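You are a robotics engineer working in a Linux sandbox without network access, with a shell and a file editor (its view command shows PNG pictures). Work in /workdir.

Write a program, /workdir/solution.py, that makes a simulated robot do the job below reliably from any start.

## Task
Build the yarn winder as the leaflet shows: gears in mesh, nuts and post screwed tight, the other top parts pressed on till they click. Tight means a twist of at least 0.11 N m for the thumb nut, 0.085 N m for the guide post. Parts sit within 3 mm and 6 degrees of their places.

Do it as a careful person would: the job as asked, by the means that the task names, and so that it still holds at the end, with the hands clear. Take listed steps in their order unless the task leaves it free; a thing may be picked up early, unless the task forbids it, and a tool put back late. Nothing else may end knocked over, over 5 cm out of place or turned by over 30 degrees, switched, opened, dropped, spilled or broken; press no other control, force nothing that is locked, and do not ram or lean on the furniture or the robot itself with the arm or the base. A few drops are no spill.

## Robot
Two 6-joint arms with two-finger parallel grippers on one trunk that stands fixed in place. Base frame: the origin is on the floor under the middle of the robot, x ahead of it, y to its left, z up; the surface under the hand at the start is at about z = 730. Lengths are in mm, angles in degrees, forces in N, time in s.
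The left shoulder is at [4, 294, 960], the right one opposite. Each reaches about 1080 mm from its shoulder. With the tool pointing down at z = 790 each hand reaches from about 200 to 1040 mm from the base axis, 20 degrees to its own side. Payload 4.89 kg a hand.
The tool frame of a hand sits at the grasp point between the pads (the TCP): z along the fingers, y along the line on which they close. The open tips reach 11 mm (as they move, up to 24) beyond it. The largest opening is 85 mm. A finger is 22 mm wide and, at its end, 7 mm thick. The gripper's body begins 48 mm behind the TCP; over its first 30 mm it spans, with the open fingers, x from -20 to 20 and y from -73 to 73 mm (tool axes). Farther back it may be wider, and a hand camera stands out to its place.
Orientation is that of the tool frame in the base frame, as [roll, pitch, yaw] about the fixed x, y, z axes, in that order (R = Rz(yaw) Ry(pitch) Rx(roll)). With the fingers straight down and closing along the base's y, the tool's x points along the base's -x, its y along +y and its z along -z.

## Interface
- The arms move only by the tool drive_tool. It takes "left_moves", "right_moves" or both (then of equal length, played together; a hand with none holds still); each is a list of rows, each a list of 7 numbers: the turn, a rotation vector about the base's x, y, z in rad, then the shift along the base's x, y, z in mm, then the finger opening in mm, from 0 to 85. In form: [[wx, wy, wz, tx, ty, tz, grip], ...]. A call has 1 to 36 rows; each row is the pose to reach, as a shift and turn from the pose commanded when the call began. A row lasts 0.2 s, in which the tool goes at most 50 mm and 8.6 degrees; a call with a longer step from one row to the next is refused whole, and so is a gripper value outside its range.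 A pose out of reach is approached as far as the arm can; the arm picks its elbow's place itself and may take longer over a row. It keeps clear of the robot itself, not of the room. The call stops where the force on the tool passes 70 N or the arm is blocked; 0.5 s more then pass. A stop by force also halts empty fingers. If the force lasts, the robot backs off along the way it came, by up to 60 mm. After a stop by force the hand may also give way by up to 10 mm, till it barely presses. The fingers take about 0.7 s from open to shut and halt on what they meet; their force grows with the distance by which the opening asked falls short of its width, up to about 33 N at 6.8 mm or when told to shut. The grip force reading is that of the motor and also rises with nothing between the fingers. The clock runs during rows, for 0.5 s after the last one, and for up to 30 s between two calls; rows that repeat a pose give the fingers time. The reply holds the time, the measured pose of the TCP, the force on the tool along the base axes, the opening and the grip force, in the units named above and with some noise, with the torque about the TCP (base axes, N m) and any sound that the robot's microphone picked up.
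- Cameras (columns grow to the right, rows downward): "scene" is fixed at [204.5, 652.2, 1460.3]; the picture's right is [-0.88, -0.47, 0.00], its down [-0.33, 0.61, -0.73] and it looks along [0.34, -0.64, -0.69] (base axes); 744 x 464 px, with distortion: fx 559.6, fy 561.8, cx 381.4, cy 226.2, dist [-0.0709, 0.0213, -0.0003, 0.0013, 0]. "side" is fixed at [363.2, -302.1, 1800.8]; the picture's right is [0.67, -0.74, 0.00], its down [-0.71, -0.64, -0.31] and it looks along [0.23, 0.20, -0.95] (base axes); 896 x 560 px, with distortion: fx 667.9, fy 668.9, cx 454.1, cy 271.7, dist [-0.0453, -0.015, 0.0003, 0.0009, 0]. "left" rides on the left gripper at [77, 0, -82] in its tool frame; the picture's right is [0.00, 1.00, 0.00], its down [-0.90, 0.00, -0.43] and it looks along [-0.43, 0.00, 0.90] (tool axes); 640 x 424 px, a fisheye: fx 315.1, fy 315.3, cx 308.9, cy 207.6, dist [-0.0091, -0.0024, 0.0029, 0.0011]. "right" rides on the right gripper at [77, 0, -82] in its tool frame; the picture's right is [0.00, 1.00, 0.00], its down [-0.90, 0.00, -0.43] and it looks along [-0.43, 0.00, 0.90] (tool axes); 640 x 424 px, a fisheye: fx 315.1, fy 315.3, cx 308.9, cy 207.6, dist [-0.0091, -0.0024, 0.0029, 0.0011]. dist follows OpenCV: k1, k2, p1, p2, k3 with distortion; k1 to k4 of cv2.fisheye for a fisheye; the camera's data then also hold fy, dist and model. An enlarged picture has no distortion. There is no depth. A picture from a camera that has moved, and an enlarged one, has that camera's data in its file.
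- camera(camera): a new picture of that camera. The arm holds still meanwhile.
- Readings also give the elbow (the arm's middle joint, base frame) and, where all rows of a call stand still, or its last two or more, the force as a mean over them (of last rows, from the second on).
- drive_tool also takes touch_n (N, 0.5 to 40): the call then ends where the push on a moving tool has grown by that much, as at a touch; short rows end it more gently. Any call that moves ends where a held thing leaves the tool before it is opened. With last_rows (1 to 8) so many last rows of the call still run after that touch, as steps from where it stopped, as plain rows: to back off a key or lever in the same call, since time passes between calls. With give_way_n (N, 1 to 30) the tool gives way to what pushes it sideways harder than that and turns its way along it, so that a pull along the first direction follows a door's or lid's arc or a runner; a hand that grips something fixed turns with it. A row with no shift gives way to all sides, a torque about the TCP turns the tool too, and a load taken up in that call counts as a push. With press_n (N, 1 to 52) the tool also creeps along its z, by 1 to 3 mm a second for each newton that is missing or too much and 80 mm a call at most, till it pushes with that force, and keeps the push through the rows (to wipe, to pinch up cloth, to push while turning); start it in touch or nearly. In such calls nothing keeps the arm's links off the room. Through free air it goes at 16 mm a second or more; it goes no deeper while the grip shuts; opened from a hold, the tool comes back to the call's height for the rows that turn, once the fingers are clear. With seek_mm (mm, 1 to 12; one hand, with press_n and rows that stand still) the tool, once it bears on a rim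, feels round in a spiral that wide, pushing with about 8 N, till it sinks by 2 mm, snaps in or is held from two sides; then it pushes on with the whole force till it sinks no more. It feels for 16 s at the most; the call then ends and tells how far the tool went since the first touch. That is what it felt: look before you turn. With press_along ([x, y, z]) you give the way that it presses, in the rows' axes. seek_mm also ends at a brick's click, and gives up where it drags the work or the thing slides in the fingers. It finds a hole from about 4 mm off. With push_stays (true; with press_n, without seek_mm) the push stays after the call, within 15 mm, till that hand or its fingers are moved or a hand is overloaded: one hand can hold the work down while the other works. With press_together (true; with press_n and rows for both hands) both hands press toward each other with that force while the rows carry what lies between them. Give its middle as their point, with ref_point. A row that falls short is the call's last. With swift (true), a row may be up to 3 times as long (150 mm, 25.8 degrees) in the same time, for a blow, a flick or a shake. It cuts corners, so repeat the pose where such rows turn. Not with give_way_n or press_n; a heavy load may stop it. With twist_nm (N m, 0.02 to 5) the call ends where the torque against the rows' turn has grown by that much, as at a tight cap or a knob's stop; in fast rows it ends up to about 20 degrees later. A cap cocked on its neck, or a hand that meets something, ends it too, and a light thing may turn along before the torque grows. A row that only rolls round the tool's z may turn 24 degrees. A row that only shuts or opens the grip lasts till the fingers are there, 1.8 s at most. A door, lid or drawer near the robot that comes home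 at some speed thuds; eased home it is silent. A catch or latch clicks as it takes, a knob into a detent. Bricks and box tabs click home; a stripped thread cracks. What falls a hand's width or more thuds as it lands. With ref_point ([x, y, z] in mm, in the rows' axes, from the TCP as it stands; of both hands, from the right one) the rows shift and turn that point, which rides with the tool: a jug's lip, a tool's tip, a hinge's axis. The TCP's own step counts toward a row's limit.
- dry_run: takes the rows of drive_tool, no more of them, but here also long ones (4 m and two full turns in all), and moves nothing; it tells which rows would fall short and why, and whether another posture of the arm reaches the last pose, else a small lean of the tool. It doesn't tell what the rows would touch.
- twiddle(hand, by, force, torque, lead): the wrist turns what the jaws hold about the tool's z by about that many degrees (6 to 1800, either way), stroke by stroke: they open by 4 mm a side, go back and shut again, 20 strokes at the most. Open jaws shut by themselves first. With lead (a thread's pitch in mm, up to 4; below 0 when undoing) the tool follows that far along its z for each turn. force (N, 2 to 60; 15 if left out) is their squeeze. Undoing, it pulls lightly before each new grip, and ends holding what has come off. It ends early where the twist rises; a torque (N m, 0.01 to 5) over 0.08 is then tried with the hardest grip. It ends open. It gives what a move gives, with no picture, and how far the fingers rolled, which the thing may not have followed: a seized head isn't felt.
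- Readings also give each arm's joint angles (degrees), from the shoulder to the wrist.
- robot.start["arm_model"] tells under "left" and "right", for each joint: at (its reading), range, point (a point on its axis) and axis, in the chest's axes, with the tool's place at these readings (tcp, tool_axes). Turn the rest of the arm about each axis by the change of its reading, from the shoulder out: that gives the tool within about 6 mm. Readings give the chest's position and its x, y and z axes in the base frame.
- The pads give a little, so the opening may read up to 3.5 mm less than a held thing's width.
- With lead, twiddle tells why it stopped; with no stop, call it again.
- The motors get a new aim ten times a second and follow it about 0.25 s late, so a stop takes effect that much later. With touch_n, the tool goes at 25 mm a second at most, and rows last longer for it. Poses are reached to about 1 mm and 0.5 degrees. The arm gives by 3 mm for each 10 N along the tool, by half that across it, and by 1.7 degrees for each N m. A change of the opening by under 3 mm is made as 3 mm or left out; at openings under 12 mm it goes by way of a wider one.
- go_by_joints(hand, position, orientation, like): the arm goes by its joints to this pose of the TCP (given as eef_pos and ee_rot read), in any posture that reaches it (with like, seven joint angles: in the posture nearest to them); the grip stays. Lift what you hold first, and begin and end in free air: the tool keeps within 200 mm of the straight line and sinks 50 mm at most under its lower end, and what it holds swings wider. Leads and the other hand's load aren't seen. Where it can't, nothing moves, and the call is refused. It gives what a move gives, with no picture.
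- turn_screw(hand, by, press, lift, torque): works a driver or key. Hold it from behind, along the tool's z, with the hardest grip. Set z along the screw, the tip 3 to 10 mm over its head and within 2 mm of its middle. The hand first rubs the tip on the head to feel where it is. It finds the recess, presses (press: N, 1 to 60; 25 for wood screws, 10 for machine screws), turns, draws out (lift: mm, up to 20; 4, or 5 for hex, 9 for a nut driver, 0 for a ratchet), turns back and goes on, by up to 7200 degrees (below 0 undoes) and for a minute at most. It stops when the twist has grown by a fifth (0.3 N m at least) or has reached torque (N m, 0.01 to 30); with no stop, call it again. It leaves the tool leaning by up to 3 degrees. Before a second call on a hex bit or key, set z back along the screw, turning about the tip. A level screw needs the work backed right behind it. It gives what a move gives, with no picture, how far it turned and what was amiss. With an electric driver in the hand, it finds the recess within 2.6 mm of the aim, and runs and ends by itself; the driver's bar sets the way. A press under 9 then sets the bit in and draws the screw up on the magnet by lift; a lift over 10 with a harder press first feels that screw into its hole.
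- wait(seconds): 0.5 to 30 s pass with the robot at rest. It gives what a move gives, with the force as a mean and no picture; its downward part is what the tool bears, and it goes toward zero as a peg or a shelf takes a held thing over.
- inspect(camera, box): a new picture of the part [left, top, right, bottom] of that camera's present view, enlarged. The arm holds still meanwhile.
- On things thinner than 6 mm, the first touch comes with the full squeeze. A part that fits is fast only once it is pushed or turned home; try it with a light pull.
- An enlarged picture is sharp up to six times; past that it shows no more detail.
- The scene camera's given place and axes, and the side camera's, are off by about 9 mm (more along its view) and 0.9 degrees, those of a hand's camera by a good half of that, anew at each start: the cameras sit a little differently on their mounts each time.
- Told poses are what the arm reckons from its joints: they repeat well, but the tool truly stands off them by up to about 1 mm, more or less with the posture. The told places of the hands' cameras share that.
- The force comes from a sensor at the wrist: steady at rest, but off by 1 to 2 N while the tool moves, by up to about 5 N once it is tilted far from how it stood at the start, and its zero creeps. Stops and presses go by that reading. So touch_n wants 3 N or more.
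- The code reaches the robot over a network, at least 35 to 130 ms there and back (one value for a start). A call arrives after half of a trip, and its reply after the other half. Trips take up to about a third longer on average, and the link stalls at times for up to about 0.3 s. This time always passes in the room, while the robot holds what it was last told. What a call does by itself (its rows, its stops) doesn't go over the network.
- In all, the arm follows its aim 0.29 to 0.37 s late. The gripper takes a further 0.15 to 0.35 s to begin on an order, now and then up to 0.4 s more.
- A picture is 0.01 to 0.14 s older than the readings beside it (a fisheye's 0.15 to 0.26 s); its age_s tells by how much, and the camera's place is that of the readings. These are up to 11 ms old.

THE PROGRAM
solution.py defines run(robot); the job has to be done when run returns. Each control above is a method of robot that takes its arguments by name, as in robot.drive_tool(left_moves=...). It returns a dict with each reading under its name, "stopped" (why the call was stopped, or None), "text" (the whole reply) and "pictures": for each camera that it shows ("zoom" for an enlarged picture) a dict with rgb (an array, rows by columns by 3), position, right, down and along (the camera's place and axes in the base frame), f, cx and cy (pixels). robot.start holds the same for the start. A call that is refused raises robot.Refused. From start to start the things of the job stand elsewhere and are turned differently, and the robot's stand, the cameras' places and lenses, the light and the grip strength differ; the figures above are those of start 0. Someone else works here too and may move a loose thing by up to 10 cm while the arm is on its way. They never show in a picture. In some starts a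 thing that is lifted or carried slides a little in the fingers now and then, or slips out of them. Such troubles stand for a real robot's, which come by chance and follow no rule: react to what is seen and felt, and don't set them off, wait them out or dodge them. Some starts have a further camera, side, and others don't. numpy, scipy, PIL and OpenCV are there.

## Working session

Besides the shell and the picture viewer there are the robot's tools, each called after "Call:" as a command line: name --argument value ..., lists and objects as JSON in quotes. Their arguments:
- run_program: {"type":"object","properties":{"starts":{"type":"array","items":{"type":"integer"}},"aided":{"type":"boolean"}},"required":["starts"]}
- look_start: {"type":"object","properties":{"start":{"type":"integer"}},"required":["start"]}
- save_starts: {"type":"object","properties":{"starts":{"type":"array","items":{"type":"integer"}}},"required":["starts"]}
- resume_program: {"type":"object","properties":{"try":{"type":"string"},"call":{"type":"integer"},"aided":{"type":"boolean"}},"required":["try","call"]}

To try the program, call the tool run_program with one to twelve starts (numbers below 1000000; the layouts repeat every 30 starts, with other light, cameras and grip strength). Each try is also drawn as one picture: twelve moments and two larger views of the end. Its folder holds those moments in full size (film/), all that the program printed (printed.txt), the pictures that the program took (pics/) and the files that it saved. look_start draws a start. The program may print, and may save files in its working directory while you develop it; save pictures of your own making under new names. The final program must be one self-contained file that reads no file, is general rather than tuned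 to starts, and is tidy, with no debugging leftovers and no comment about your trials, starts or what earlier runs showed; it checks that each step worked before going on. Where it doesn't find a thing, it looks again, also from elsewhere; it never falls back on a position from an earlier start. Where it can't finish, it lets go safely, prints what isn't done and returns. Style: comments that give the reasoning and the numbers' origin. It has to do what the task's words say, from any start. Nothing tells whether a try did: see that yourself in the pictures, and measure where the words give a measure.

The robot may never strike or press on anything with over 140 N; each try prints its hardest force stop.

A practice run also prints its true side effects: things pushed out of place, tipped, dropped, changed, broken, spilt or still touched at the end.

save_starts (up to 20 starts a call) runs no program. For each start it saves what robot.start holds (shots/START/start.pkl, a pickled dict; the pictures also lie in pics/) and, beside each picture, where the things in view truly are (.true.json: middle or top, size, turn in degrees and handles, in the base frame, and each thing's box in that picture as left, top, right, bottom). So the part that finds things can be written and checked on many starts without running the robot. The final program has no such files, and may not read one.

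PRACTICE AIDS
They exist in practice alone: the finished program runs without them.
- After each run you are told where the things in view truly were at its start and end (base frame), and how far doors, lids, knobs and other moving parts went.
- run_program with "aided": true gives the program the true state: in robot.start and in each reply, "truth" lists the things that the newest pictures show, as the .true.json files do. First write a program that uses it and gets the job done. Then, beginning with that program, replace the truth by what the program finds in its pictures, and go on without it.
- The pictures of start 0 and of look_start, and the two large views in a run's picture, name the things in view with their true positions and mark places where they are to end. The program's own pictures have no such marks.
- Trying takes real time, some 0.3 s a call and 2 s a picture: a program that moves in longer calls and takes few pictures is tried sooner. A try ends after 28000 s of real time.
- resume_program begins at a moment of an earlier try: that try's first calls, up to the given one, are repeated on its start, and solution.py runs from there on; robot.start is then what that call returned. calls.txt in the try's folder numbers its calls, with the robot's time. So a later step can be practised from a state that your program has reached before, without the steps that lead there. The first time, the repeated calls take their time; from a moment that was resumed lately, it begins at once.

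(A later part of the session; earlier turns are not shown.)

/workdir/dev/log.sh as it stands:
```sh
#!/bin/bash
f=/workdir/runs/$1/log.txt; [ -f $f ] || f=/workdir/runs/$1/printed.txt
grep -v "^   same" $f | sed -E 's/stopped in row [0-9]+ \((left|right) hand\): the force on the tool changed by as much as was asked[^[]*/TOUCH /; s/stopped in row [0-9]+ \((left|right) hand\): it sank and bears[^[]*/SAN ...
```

Call:
run_program --starts '[4,5,7,8,9,10]' --aided true

```text
start 4: the program ran to its end; ended at 757 s after 325 calls; force stops 0; side effects: none; picture: runs/020_start4/film.png
truly, at the start (base frame, mm): gear spacer middle [749.0, -564.0, 735.0], turned -153.0 degrees; gear spacer middle [574.0, -449.0, 735.0], turned -159.0 degrees; gear spacer middle [730.0, -222.0, 735.0], turned 68.0 degrees; large gear middle [431.0, -222.0, 745.0], turned -99.0 degrees; middle gear middle [668.0, -444.0, 741.0], turned 32.0 degrees; small gear middle [821.0, -481.0, 755.0], turned -72.0 degrees; thumb nut middle [808.0, 140.0, 736.0], turned -80.0 degrees; thumb nut middle [746.0, -80.0, 736.0], turned -6.0 degrees; thumb nut middle [679.0, 45.0, 736.0], turned 51.0 degrees; crank handle middle [743.0, -340.0, 741.0], turned 86.0 degrees; yarn platter middle [501.0, -58.0, 738.0], turned 109.0 degrees; winding cone middle [878.0, 226.0, 752.0], turned -70.0 degrees; tension spool middle [359.0, -369.0, 741.0], turned -96.0 degrees; guide post middle [751.0, 59.0, 740.0], turned -141.0 degrees; guide eye middle [481.0, 294.0, 738.0], turned -108.0 degrees
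truly, at the end (base frame, mm): gear spacer middle [620.0, -87.0, 755.0], turned -105.0 degrees; gear spacer middle [620.0, -132.0, 755.0], turned -130.0 degrees; gear spacer middle [620.0, -205.0, 755.0], turned 69.0 degrees; large gear middle [620.0, -205.0, 775.0], turned -90.0 degrees; middle gear middle [620.0, -132.0, 771.0], turned 80.0 degrees; small gear middle [620.0, -86.0, 785.0], turned -60.0 degrees; thumb nut middle [808.0, 140.0, 736.0], turned -80.0 degrees; thumb nut middle [620.0, -132.0, 790.0], turned 31.0 degrees; thumb nut middle [620.0, -205.0, 795.0], turned -12.0 degrees; crank handle middle [743.0, -340.0, 741.0], turned 86.0 degrees; yarn platter middle [501.0, -58.0, 738.0], turned 109.0 degrees; winding cone middle [878.0, 226.0, 752.0], turned -70.0 degrees; tension spool middle [359.0, -369.0, 741.0], turned -96.0 degrees; guide post middle [751.0, 59.0, 740.0], turned -141.0 degrees; guide eye middle [481.0, 294.0, 738.0], turned -108.0 degrees; braiding bobbin middle [555.0, 367.0, 748.0], turned -90.0 degrees
SETBACK the spacer isn't what the jaws shut on
SETBACK injected
SETBACK the small gear slipped from the fingers
SETBACK injected
SETBACK the thumb nut slipped from the fingers
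SETBACK the hand was stopped on its way: stopped in row 4 (right hand): the held thing left the to
SETBACK the thumb nut slipped from the fingers
SETBACK the hand was stopped on its way: stopped in row 4 (right hand): the held thing left the to
SETBACK the thumb nut slipped from the fingers
Stopped because the thumb nut slipped from the fingers. Not done: thumb nut on the right a

start 5: the program ran to its end; ended at 2386 s after 1007 calls; force stops 0; side effects: none; picture: runs/020_start5/film.png
truly, at the start (base frame, mm): gear spacer middle [448.0, -219.0, 735.0], turned -32.0 degrees; gear spacer middle [780.0, -346.0, 735.0], turned -63.0 degrees; gear spacer middle [585.0, -182.0, 735.0], turned 84.0 degrees; large gear middle [680.0, -320.0, 745.0], turned -74.0 degrees; middle gear middle [814.0, -509.0, 741.0], turned -138.0 degrees; small gear middle [795.0, -252.0, 755.0], turned 142.0 degrees; thumb nut middle [595.0, 358.0, 736.0], turned -47.0 degrees; thumb nut middle [469.0, 130.0, 736.0], turned 120.0 degrees; thumb nut middle [849.0, 55.0, 736.0], turned 168.0 degrees; crank handle middle [851.0, -95.0, 741.0], turned 27.0 degrees; yarn platter middle [872.0, 343.0, 738.0], turned -76.0 degrees; winding cone middle [630.0, 187.0, 752.0], turned 76.0 degrees; tension spool middle [865.0, -384.0, 741.0], turned 104.0 degrees; guide post middle [849.0, 232.0, 740.0], turned 113.0 degrees; guide eye middle [520.0, 69.0, 738.0], turned 25.0 degrees; braiding bobbin middle [655.0, 417.0, 748.0], turned -90.0 degrees
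truly, at the end (base frame, mm): gear spacer middle [720.0, -37.0, 755.0], turned -19.0 degrees; gear spacer middle [720.0, -82.0, 755.0], turned -62.0 degrees; gear spacer middle [720.0, -155.0, 755.0], turned 82.0 degrees; large gear middle [720.0, -155.0, 775.0], turned -89.0 degrees; middle gear middle [720.0, -82.0, 771.0], turned -120.0 degrees; small gear middle [720.0, -37.0, 785.0], turned -119.0 degrees; thumb nut middle [720.0, -37.0, 824.0], turned 6.0 degrees; thumb nut middle [720.0, -155.0, 790.0], turned 98.0 degrees; thumb nut middle [720.0, -82.0, 790.0], turned 128.0 degrees; crank handle middle [720.0, -186.0, 797.0], turned 172.0 degrees; yarn platter middle [720.0, -37.0, 808.0], turned -4.0 degrees; winding cone middle [720.0, -37.0, 850.0], turned -60.0 degrees; tension spool middle [755.0, 52.0, 765.0], turned 132.0 degrees; guide post middle [690.0, 52.0, 791.0], turned 131.0 degrees; guide eye middle [690.0, 52.0, 838.0], turned 90.0 degrees; braiding bobbin middle [655.0, 417.0, 748.0], turned -90.0 degrees
SETBACK injected
SETBACK the small gear slipped from the fingers
SETBACK injected
SETBACK the middle gear slipped from the fingers
SETBACK injected
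SETBACK the platter slipped from the fingers
SETBACK injected
SETBACK the thumb nut slipped from the fingers
SETBACK injected
SETBACK the thumb nut slipped from the fingers
SETBACK injected
SETBACK the guide post slipped from the fingers
SETBACK the tension spool doesn't take hold on its pin
SETBACK injected
SETBACK the tension spool slipped from the fingers
SETBACK injected
SETBACK the guide eye slipped from the fingers
SETBACK injected
SETBACK the crank handle slipped from the fingers
The yarn winder is built.

start 7: the program crashed; ended at 161 s after 94 calls; force stops 0; side effects: none; picture: runs/020_start7/film.png
truly, at the start (base frame, mm): gear spacer middle [570.0, -319.0, 735.0], turned 38.0 degrees; gear spacer middle [527.0, -182.0, 735.0], turned 154.0 degrees; gear spacer middle [549.0, -475.0, 735.0], turned -138.0 degrees; large gear middle [736.0, -220.0, 745.0], turned 165.0 degrees; middle gear middle [422.0, -480.0, 741.0], turned -1.0 degrees; small gear middle [743.0, -394.0, 755.0], turned -44.0 degrees; thumb nut middle [690.0, 205.0, 736.0], turned -15.0 degrees; thumb nut middle [374.0, 57.0, 736.0], turned -129.0 degrees; thumb nut middle [491.0, 0.0, 736.0], turned 133.0 degrees; crank handle middle [398.0, -329.0, 741.0], turned 71.0 degrees; yarn platter middle [682.0, 117.0, 738.0], turned 15.0 degrees; winding cone middle [424.0, 236.0, 752.0], turned -169.0 degrees; tension spool middle [870.0, -418.0, 741.0], turned -86.0 degrees; guide post middle [466.0, 109.0, 740.0], turned -41.0 degrees; guide eye middle [768.0, -17.0, 738.0], turned 73.0 degrees
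truly, at the end (base frame, mm): gear spacer middle [620.0, -132.0, 755.0], turned 64.0 degrees; gear spacer middle [620.0, -205.0, 755.0], turned 168.0 degrees; gear spacer middle [549.0, -475.0, 735.0], turned -138.0 degrees; large gear middle [736.0, -220.0, 745.0], turned 165.0 degrees; middle gear middle [422.0, -480.0, 741.0], turned -1.0 degrees; small gear middle [743.0, -394.0, 755.0], turned -44.0 degrees; thumb nut middle [690.0, 205.0, 736.0], turned -15.0 degrees; thumb nut middle [374.0, 57.0, 736.0], turned -129.0 degrees; thumb nut middle [491.0, 0.0, 736.0], turned 133.0 degrees; crank handle middle [398.0, -329.0, 741.0], turned 71.0 degrees; yarn platter middle [682.0, 117.0, 738.0], turned 15.0 degrees; winding cone middle [424.0, 236.0, 752.0], turned -169.0 degrees; tension spool middle [870.0, -418.0, 741.0], turned -86.0 degrees; guide post middle [466.0, 109.0, 740.0], turned -41.0 degrees; guide eye middle [768.0, -17.0, 738.0], turned 73.0 degrees; yarn winder leaflet middle [914.0, -120.0, 863.0], turned -90.0 degrees
e 1567, in look_for
    look()
    ~~~~^^
  File "solution.py", line 1554, in on_winder
    score, pose = fit_perched(views, kind, arm.base, bench.fixed())
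                  ~~~~~~~~~~~^^^^^^^^^^^^^^^^^^^^^^^^^^^^^^^^^^^^^^
  File "solution.py", line 1023, in fit_perched
    for pose in sorted(found, key=rating)[-4:]:
                ~~~~~~^^^^^^^^^^^^^^^^^^^
  File "solution.py", line 1012, in rating
    return borne_out(views, kind, pose, hidden) or 0
           ~~~~~~~~~^^^^^^^^^^^^^^^^^^^^^^^^^^^
  File "solution.py", line 993, in borne_out
    scores = [likeness(view, kind, pose, hidden) for view in views if unit(view.cam.p - pose.p)[2] > 0.6]
              ~~~~~~~~^^^^^^^^^^^^^^^^^^^^^^^^^^
  File "solution.py", line 898, in likeness
    table = table_colour(sample(view.colour, view.project(around[view.shows(around, 2)])))
  File "solution.py", line 700, in table_colour
    return np.median(colour[calm & (green >= np.percentile(green[calm], 50))], axis=0)
                                             ~~~~~~~~~~~~~^^^^^^^^^^^^^^^^^
    return _quantile_unchecked(
        a, q, axis, out, overwrite_input, method, keepdims, weights)
    return _ureduce(a,
                    func=_quantile_ureduce_func,
    ...<5 lines>...
                    overwrite_input=overwrite_input,
                    method=method)
    r = func(a, **kwargs)
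    result = _quantile(arr,
                       quantiles=q,
    ...<2 lines>...
                       out=out,
                       weights=wgt)
    slices_having_nans = np.isnan(arr[-1, ...])
                                  ~~~^^^^^^^^^
IndexError: index -1 is out of bounds for axis 0 with size 0

start 8: the program ran to its end; ended at 826 s after 377 calls; force stops 0; side effects: none; picture: runs/020_start8/film.png
truly, at the start (base frame, mm): gear spacer middle [880.0, -310.0, 735.0], turned -94.0 degrees; gear spacer middle [877.0, -444.0, 735.0], turned 27.0 degrees; gear spacer middle [846.0, -374.0, 735.0], turned -13.0 degrees; large gear middle [647.0, -287.0, 745.0], turned -174.0 degrees; middle gear middle [581.0, -413.0, 741.0], turned 62.0 degrees; small gear middle [404.0, -168.0, 755.0], turned -91.0 degrees; thumb nut middle [629.0, 325.0, 736.0], turned -38.0 degrees; thumb nut middle [555.0, 31.0, 736.0], turned 73.0 degrees; thumb nut middle [747.0, 363.0, 736.0], turned 18.0 degrees; crank handle middle [536.0, -28.0, 741.0], turned -129.0 degrees; yarn platter middle [667.0, 218.0, 738.0], turned -91.0 degrees; winding cone middle [469.0, 114.0, 752.0], turned 128.0 degrees; tension spool middle [762.0, -144.0, 741.0], turned 69.0 degrees; guide post middle [772.0, 129.0, 740.0], turned -98.0 degrees; guide eye middle [898.0, 312.0, 738.0], turned -144.0 degrees
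truly, at the end (base frame, mm): gear spacer middle [670.0, -105.0, 755.0], turned -4.0 degrees; gear spacer middle [670.0, 14.0, 755.0], turned 149.0 degrees; gear spacer middle [670.0, -32.0, 755.0], turned 15.0 degrees; large gear middle [670.0, -105.0, 775.0], turned -90.0 degrees; middle gear middle [670.0, -32.0, 771.0], turned 119.0 degrees; small gear middle [670.0, 14.0, 785.0], turned -90.0 degrees; thumb nut middle [518.0, -109.0, 736.0], turned 109.0 degrees; thumb nut middle [670.0, -32.0, 790.0], turned 79.0 degrees; thumb nut middle [747.0, 363.0, 736.0], turned 18.0 degrees; crank handle middle [536.0, -28.0, 741.0], turned -129.0 degrees; yarn platter middle [667.0, 218.0, 738.0], turned -91.0 degrees; winding cone middle [469.0, 114.0, 752.0], turned 128.0 degrees; tension spool middle [762.0, -144.0, 741.0], turned 69.0 degrees; guide post middle [772.0, 129.0, 740.0], turned -98.0 degrees; guide eye middle [898.0, 312.0, 738.0], turned -144.0 degrees; braiding bobbin middle [605.0, 467.0, 748.0], turned -90.0 degrees
SETBACK injected
SETBACK the spacer slipped from the fingers
SETBACK injected
SETBACK the large gear slipped from the fingers
SETBACK injected
SETBACK the thumb nut slipped from the fingers
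solution.py:1194: RuntimeWarning: divide by zero encountered in divide
  self.width = 2 * kind.shape.radius_at(crossing + np.linspace(-PAD, PAD, 23) / sine).max()
solution.py:1194: RuntimeWarning: invalid value encountered in divide
  self.width = 2 * kind.shape.radius_at(crossing + np.linspace(-PAD, PAD, 23) / sine).max()
SETBACK the thumb nut isn't seen the same way twice
SETBACK the thumb nut isn't seen the same way twice
SETBACK the thumb nut isn't where it was
SETBACK injected
Stopped because injected. Not done: thumb nut on the right axle, platter on the tall axle,

start 9: the program ran to its end; ended at 2519 s after 1012 calls; force stops 0; side effects: none; picture: runs/020_start9/film.png
truly, at the start (base frame, mm): gear spacer middle [658.0, -305.0, 735.0], turned -1.0 degrees; gear spacer middle [678.0, -226.0, 735.0], turned -15.0 degrees; gear spacer middle [461.0, -220.0, 735.0], turned -94.0 degrees; large gear middle [529.0, -123.0, 745.0], turned -100.0 degrees; middle gear middle [560.0, -353.0, 741.0], turned 64.0 degrees; small gear middle [875.0, -309.0, 755.0], turned 107.0 degrees; thumb nut middle [882.0, 368.0, 736.0], turned 30.0 degrees; thumb nut middle [549.0, 21.0, 736.0], turned 91.0 degrees; thumb nut middle [725.0, 144.0, 736.0], turned -56.0 degrees; crank handle middle [548.0, -470.0, 741.0], turned 55.0 degrees; yarn platter middle [588.0, 258.0, 738.0], turned -59.0 degrees; winding cone middle [461.0, 92.0, 752.0], turned 176.0 degrees; tension spool middle [761.0, -85.0, 741.0], turned 149.0 degrees; guide post middle [941.0, 316.0, 740.0], turned -14.0 degrees; guide eye middle [756.0, 218.0, 738.0], turned -87.0 degrees; yarn winder leaflet middle [960.0, 10.0, 863.0], turned -89.0 degrees
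truly, at the end (base frame, mm): gear spacer middle [670.0, -32.0, 755.0], turned 44.0 degrees; gear spacer middle [670.0, -105.0, 755.0], turned -18.0 degrees; gear spacer middle [670.0, 14.0, 755.0], turned -98.0 degrees; large gear middle [670.0, -105.0, 775.0], turned -89.0 degrees; middle gear middle [670.0, -32.0, 771.0], turned 138.0 degrees; small gear middle [670.0, 13.0, 785.0], turned 91.0 degrees; thumb nut middle [670.0, 14.0, 824.0], turned 31.0 degrees; thumb nut middle [670.0, -105.0, 790.0], turned 154.0 degrees; thumb nut middle [670.0, -32.0, 790.0], turned 178.0 degrees; crank handle middle [671.0, -136.0, 797.0], turned -134.0 degrees; yarn platter middle [670.0, 13.0, 808.0], turned -73.0 degrees; winding cone middle [670.0, 13.0, 850.0], turned 95.0 degrees; tension spool middle [705.0, 102.0, 765.0], turned 45.0 degrees; guide post middle [640.0, 102.0, 791.0], turned -120.0 degrees; guide eye middle [640.0, 102.0, 838.0], turned 90.0 degrees; braiding bobbin middle [605.0, 467.0, 748.0], turned -90.0 degrees
SETBACK injected
SETBACK the spacer slipped from the fingers
SETBACK injected
SETBACK the small gear slipped from the fingers
SETBACK injected
SETBACK the thumb nut slipped from the fingers
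SETBACK injected
SETBACK the thumb nut slipped from the fingers
SETBACK the thumb nut isn't what the jaws shut on
SETBACK injected
SETBACK the guide post slipped from the fingers
SETBACK injected
SETBACK the tension spool slipped from the fingers
SETBACK injected
SETBACK the guide eye slipped from the fingers
SETBACK injected
SETBACK the winding cone slipped from the fingers
SETBACK injected
SETBACK the crank handle slipped from the fingers
The yarn winder is built.

start 10: the program ran to its end; ended at 618 s after 267 calls; force stops 0; side effects: none; picture: runs/020_start10/film.png
truly, at the start (base frame, mm): gear spacer middle [855.0, -446.0, 735.0], turned -168.0 degrees; gear spacer middle [718.0, -504.0, 735.0], turned 84.0 degrees; gear spacer middle [575.0, -153.0, 735.0], turned -144.0 degrees; large gear middle [611.0, -333.0, 745.0], turned -161.0 degrees; middle gear middle [754.0, -438.0, 741.0], turned 13.0 degrees; small gear middle [911.0, -384.0, 755.0], turned -129.0 degrees; thumb nut middle [742.0, 43.0, 736.0], turned -177.0 degrees; thumb nut middle [807.0, 177.0, 736.0], turned 160.0 degrees; thumb nut middle [690.0, 295.0, 736.0], turned -63.0 degrees; crank handle middle [402.0, -379.0, 741.0], turned -178.0 degrees; yarn platter middle [522.0, -12.0, 738.0], turned 44.0 degrees; winding cone middle [737.0, 239.0, 752.0], turned -82.0 degrees; tension spool middle [800.0, -166.0, 741.0], turned 126.0 degrees; guide post middle [545.0, 152.0, 740.0], turned 134.0 degrees; guide eye middle [901.0, 162.0, 738.0], turned -6.0 degrees
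truly, at the end (base frame, mm): gear spacer middle [670.0, -132.0, 755.0], turned -124.0 degrees; gear spacer middle [670.0, -87.0, 755.0], turned 89.0 degrees; gear spacer middle [670.0, -205.0, 755.0], turned -144.0 degrees; large gear middle [670.0, -205.0, 775.0], turned -89.0 degrees; middle gear middle [670.0, -132.0, 771.0], turned 57.0 degrees; small gear middle [670.0, -86.0, 785.0], turned 1.0 degrees; thumb nut middle [670.0, -132.0, 789.0], turned -178.0 degrees; thumb nut middle [498.0, -148.0, 736.0], turned 0.0 degrees; thumb nut middle [690.0, 295.0, 736.0], turned -63.0 degrees; crank handle middle [402.0, -379.0, 741.0], turned -178.0 degrees; yarn platter middle [522.0, -12.0, 738.0], turned 44.0 degrees; winding cone middle [737.0, 239.0, 752.0], turned -82.0 degrees; tension spool middle [800.0, -166.0, 741.0], turned 126.0 degrees; guide post middle [545.0, 152.0, 740.0], turned 134.0 degrees; guide eye middle [901.0, 162.0, 738.0], turned -6.0 degrees; braiding bobbin middle [605.0, 367.0, 748.0], turned -90.0 degrees
SETBACK the small gear isn't where it was
solution.py:1194: RuntimeWarning: divide by zero encountered in divide
  self.width = 2 * kind.shape.radius_at(crossing + np.linspace(-PAD, PAD, 23) / sine).max()
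solution.py:1194: RuntimeWarning: invalid value encountered in divide
  self.width = 2 * kind.shape.radius_at(crossing + np.linspace(-PAD, PAD, 23) / sine).max()
SETBACK injected
SETBACK the thumb nut slipped from the fingers
SETBACK the thumb nut isn't where it was
SETBACK the thumb nut isn't where it was
SETBACK the thumb nut isn't where it was
SETBACK the thumb nut isn't where it was
Stopped because the thumb nut isn't where it was. Not done: thumb nut on the right axle, p
```

```bash
cd /workdir; dev/log.sh 020_start4 160 | tail -22; echo; dev/log.sh 020_start7 160 | tail -7
```

```text
grip 23.6 24 38.1 [-0. 0.2 0.3] [-1.0, -0.9, 0.8]
hold thumb nut 0.66 [0.21 0.27 0.2 ] [ 0. 0.1 -0. ] 23.6 T:[ 0.5 0. -0.2] tilt 0/0 yaw 51.0/0 dbg 28
INJECT thumb nut [ -0. -58. 73.]
SETBACK injected
SETBACK the thumb nut slipped from the fingers
perched thumb nut 29 8 0.55 [ -0.4 -58.7 48.3] T:[ 0.5 -0.3 -2.7] tilt 0/176 yaw 29.0/178
looked for thumb nut [] [[620.0, -132.0, 790.0], [808.0, 140.0, 736.0], [620.0, -205.0, 799.0]]
plan shift right (60, -14, 0, False) 38 [ 455. -186. 743.]
grip 23.2 24 39.1 [-0.6 -0. -0.8] [0.7, -2.4, 0.3]
hold thumb nut 0.66 [-0.14 0.08 2.17] [-0. -0.4 0. ] 23.2 T:[ 0.3 -0.6 -3.6] tilt 0/177 yaw 27.0/178 dbg 30
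 [ 294 stopped stopped in row 4 (right hand): the held thing left the tool [379.6, 399.4, 1080.2] [514.8, -194.1, 835.1] ]
SETBACK the hand was stopped on its way: stopped in row 4 (right hand): the held thing left the tool
SETBACK the thumb nut slipped from the fingers
perched thumb nut 31 8 0.51 [ -0.2 -58.4 47.9] T:[ 0.3 -0.5 -2.3] tilt 0/179 yaw -1.0/129
looked for thumb nut [] [[620.0, -132.0, 790.0], [808.0, 140.0, 736.0], [620.0, -205.0, 799.0]]
plan shift right (75, -14, 0, False) 38 [ 455. -186. 743.]
grip 23.2 24 37.8 [ 0.4 -0.3 0.1] [-1.3, -0.4, 0.1]
hold thumb nut 0.63 [ 2.14 0.01 -0.71] [ 0. 0.3 -0. ] 23.2 T:[ 0.5 1.6 -4.9] tilt 0/179 yaw 1.0/129 dbg 32
 [ 323 stopped stopped in row 4 (right hand): the held thing left the tool [379.7, 399.8, 1079.4] [579.0, -202.3, 836.2] ]
SETBACK the hand was stopped on its way: stopped in row 4 (right hand): the held thing left the tool
SETBACK the thumb nut slipped from the fingers
Stopped because the thumb nut slipped from the fingers. Not done: thumb nut on the right axle, platter on the tall axle, thumb nut on the tall axle, guide post 

plan mount right (15, 0, 0, False) 36 [ 620. -132. 750.]
locate spacer right [ 569.8 -319.2 734.7] 0.64 T:[0.2 0.2 0.3] tilt 0/0 yaw 38.0/0
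grip 22.1 22 30.9 [0.2 0.1 0.2] [-0.1, -0.2, 0.8]
hold spacer 0.8 [0.05 0.16 0.18] [ 0. 0.2 -0. ] 22.1 T:[ 0.4 -0.1 -0. ] tilt 0/0 yaw 38.0/0 dbg 4
INJECT spacer [-0. 14. 52.]
SETBACK injected
SETBACK the spacer slipped from the fingers
```

```bash
cd /workdir && dev/log.sh 020_start8 140 | sed -n '/INJECT thumb/,$p' | grep -v "^grip\|^hold\|^set" | head -32; echo; dev/log.sh 020_start10 140 | tail -16
```

```text
INJECT thumb nut [ -1. -51. 112.]
SETBACK injected
SETBACK the thumb nut slipped from the fingers
perched thumb nut 30 8 0.6 [-105.9 -2.3 -13.5] T:[ 0. -0.3 0.1] tilt 180/178 yaw -5.0/25
looked for thumb nut [] [[670.0, -33.0, 789.0], [748.0, 364.0, 736.0], [564.0, -49.0, 737.0]]
plan shift left (315, 0, 0, False) 38 [ 505. -166. 742.]
locate thumb nut right [ 506.3 -168.7 735.5] 0.56 T:[-0.3 0.7 19.5] tilt 178/0 yaw -9.0/0
plan mount right (330, 0, 0, False) 38 [ 670. -106. 782.]
locate thumb nut right [ 502.5 -167.6 741. ] 0.3 T:[ 3.5 -0.4 14. ] tilt 178/90 yaw -9.0/-17
plan stand right (180, 58, 0, False) 38 [ 505. -166. 729.]
locate thumb nut right [ 514.3 -170.1 741. ] 0.39 T:[-8.3 2.1 14. ] tilt 178/90 yaw -9.0/168
plan stand right (180, 58, 0, False) 38 [ 505. -166. 729.]
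locate thumb nut right [ 499.1 -166.4 741. ] 0.39 T:[ 6.9 -1.6 14. ] tilt 178/90 yaw -9.0/-15
SETBACK the thumb nut isn't seen the same way twice
locate thumb nut right [ 507.6 -169.4 735.5] 0.41 T:[-1.6 1.4 19.5] tilt 178/0 yaw -9.0/0
plan mount right (30, 0, 0, False) 38 [ 670. -106. 782.]
locate thumb nut right [ 503.3 -172.2 741. ] 0.3 T:[ 2.7 4.2 14. ] tilt 178/90 yaw -9.0/47
plan stand left (180, 58, 0, False) 38 [ 505. -166. 729.]
locate thumb nut left [ 511.1 -161.8 741.4] 0.42 T:[-5.1 -6.2 13.6] tilt 178/90 yaw -9.0/-129
plan stand right (180, 58, 0, False) 38 [ 505. -166. 729.]
locate thumb nut right [ 504.6 -171.9 735.5] 0.37 T:[ 1.4 3.9 19.5] tilt 178/0 yaw -9.0/0
SETBACK the thumb nut isn't seen the same way twice
locate thumb nut right [ 506.6 -168.3 735.5] 0.63 T:[-0.6 0.3 19.5] tilt 178/0 yaw -9.0/0
plan mount right (330, 0, 0, False) 38 [ 670. -106. 782.]
locate thumb nut right [ 505.1 -168.6 741. ] 0.26 T:[ 0.9 0.6 14. ] tilt 178/90 yaw -9.0/151
SETBACK the thumb nut isn't where it was
looked for thumb nut [] [[670.0, -33.0, 789.0], [748.0, 364.0, 736.0], [506.0, -168.0, 736.0]]
locate thumb nut right [ 506.4 -167.1 735.5] 0.44 T:[-0.4 -0.9 19.5] tilt 178/0 yaw -9.0/0
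plan mount right (45, 0, 0, False) 38 [ 670. -106. 782.]
locate thumb nut right [ 505.7 -169.8 735.5] 0.52 T:[ 0.3 1.8 19.5] tilt 178/0 yaw -9.0/0
INJECT thumb nut [-72. -87. 67.]
SETBACK injected

locate thumb nut right [ 494.5 -150.4 742.1] 0.27 T:[ 3.5 2.4 -6.1] tilt 180/90 yaw 0.0/16
SETBACK the thumb nut isn't where it was
looked for thumb nut [] [[670.0, -133.0, 790.0], [691.0, 292.0, 737.0], [497.0, -150.0, 737.0]]
locate thumb nut right [ 497.5 -149.5 736.6] 0.67 T:[ 0.5 1.5 -0.6] tilt 180/0 yaw 0.0/0
plan mount right (60, 0, 0, False) 38 [ 670. -206. 783.]
locate thumb nut right [ 498.2 -150.5 742. ] 0.29 T:[-0.2 2.5 -6. ] tilt 180/90 yaw 0.0/-128
SETBACK the thumb nut isn't where it was
looked for thumb nut [] [[670.0, -133.0, 790.0], [691.0, 292.0, 737.0], [498.0, -150.0, 737.0]]
locate thumb nut right [ 497.7 -148.4 736.6] 0.73 T:[ 0.3 0.4 -0.6] tilt 180/0 yaw 0.0/0
plan mount right (0, 0, 0, False) 38 [ 670. -206. 783.]
locate thumb nut right [ 493.4 -149.7 742. ] 0.27 T:[ 4.6 1.7 -6. ] tilt 180/90 yaw 0.0/-3
SETBACK the thumb nut isn't where it was
looked for thumb nut [] [[670.0, -133.0, 790.0], [691.0, 292.0, 737.0], [497.0, -149.0, 737.0]]
locate thumb nut right [ 499.9 -153.2 742.1] 0.14 T:[-1.9 5.2 -6.1] tilt 180/90 yaw 0.0/-54
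SETBACK the thumb nut isn't where it was
Stopped because the thumb nut isn't where it was. Not done: thumb nut on the right axle, platter on the tall axle, thumb nut on the tall axl
```

```bash
cd /workdir && wc -l dev/src/* && ls runs | tail -20
```

```text
   103 dev/src/10_geom.py
   209 dev/src/20_shapes.py
   163 dev/src/30_vision.py
   205 dev/src/40_arm.py
    91 dev/src/50_calib.py
   386 dev/src/60_survey.py
   187 dev/src/70_plan.py
   597 dev/src/80_build.py
  1941 total
015_start0
016_start1
016_start2
017_start1
018_start0
018_start14
018_start3
018_start6
019_start10
019_start4
019_start5
019_start7
019_start8
019_start9
020_start10
020_start4
020_start5
020_start7
020_start8
020_start9
```

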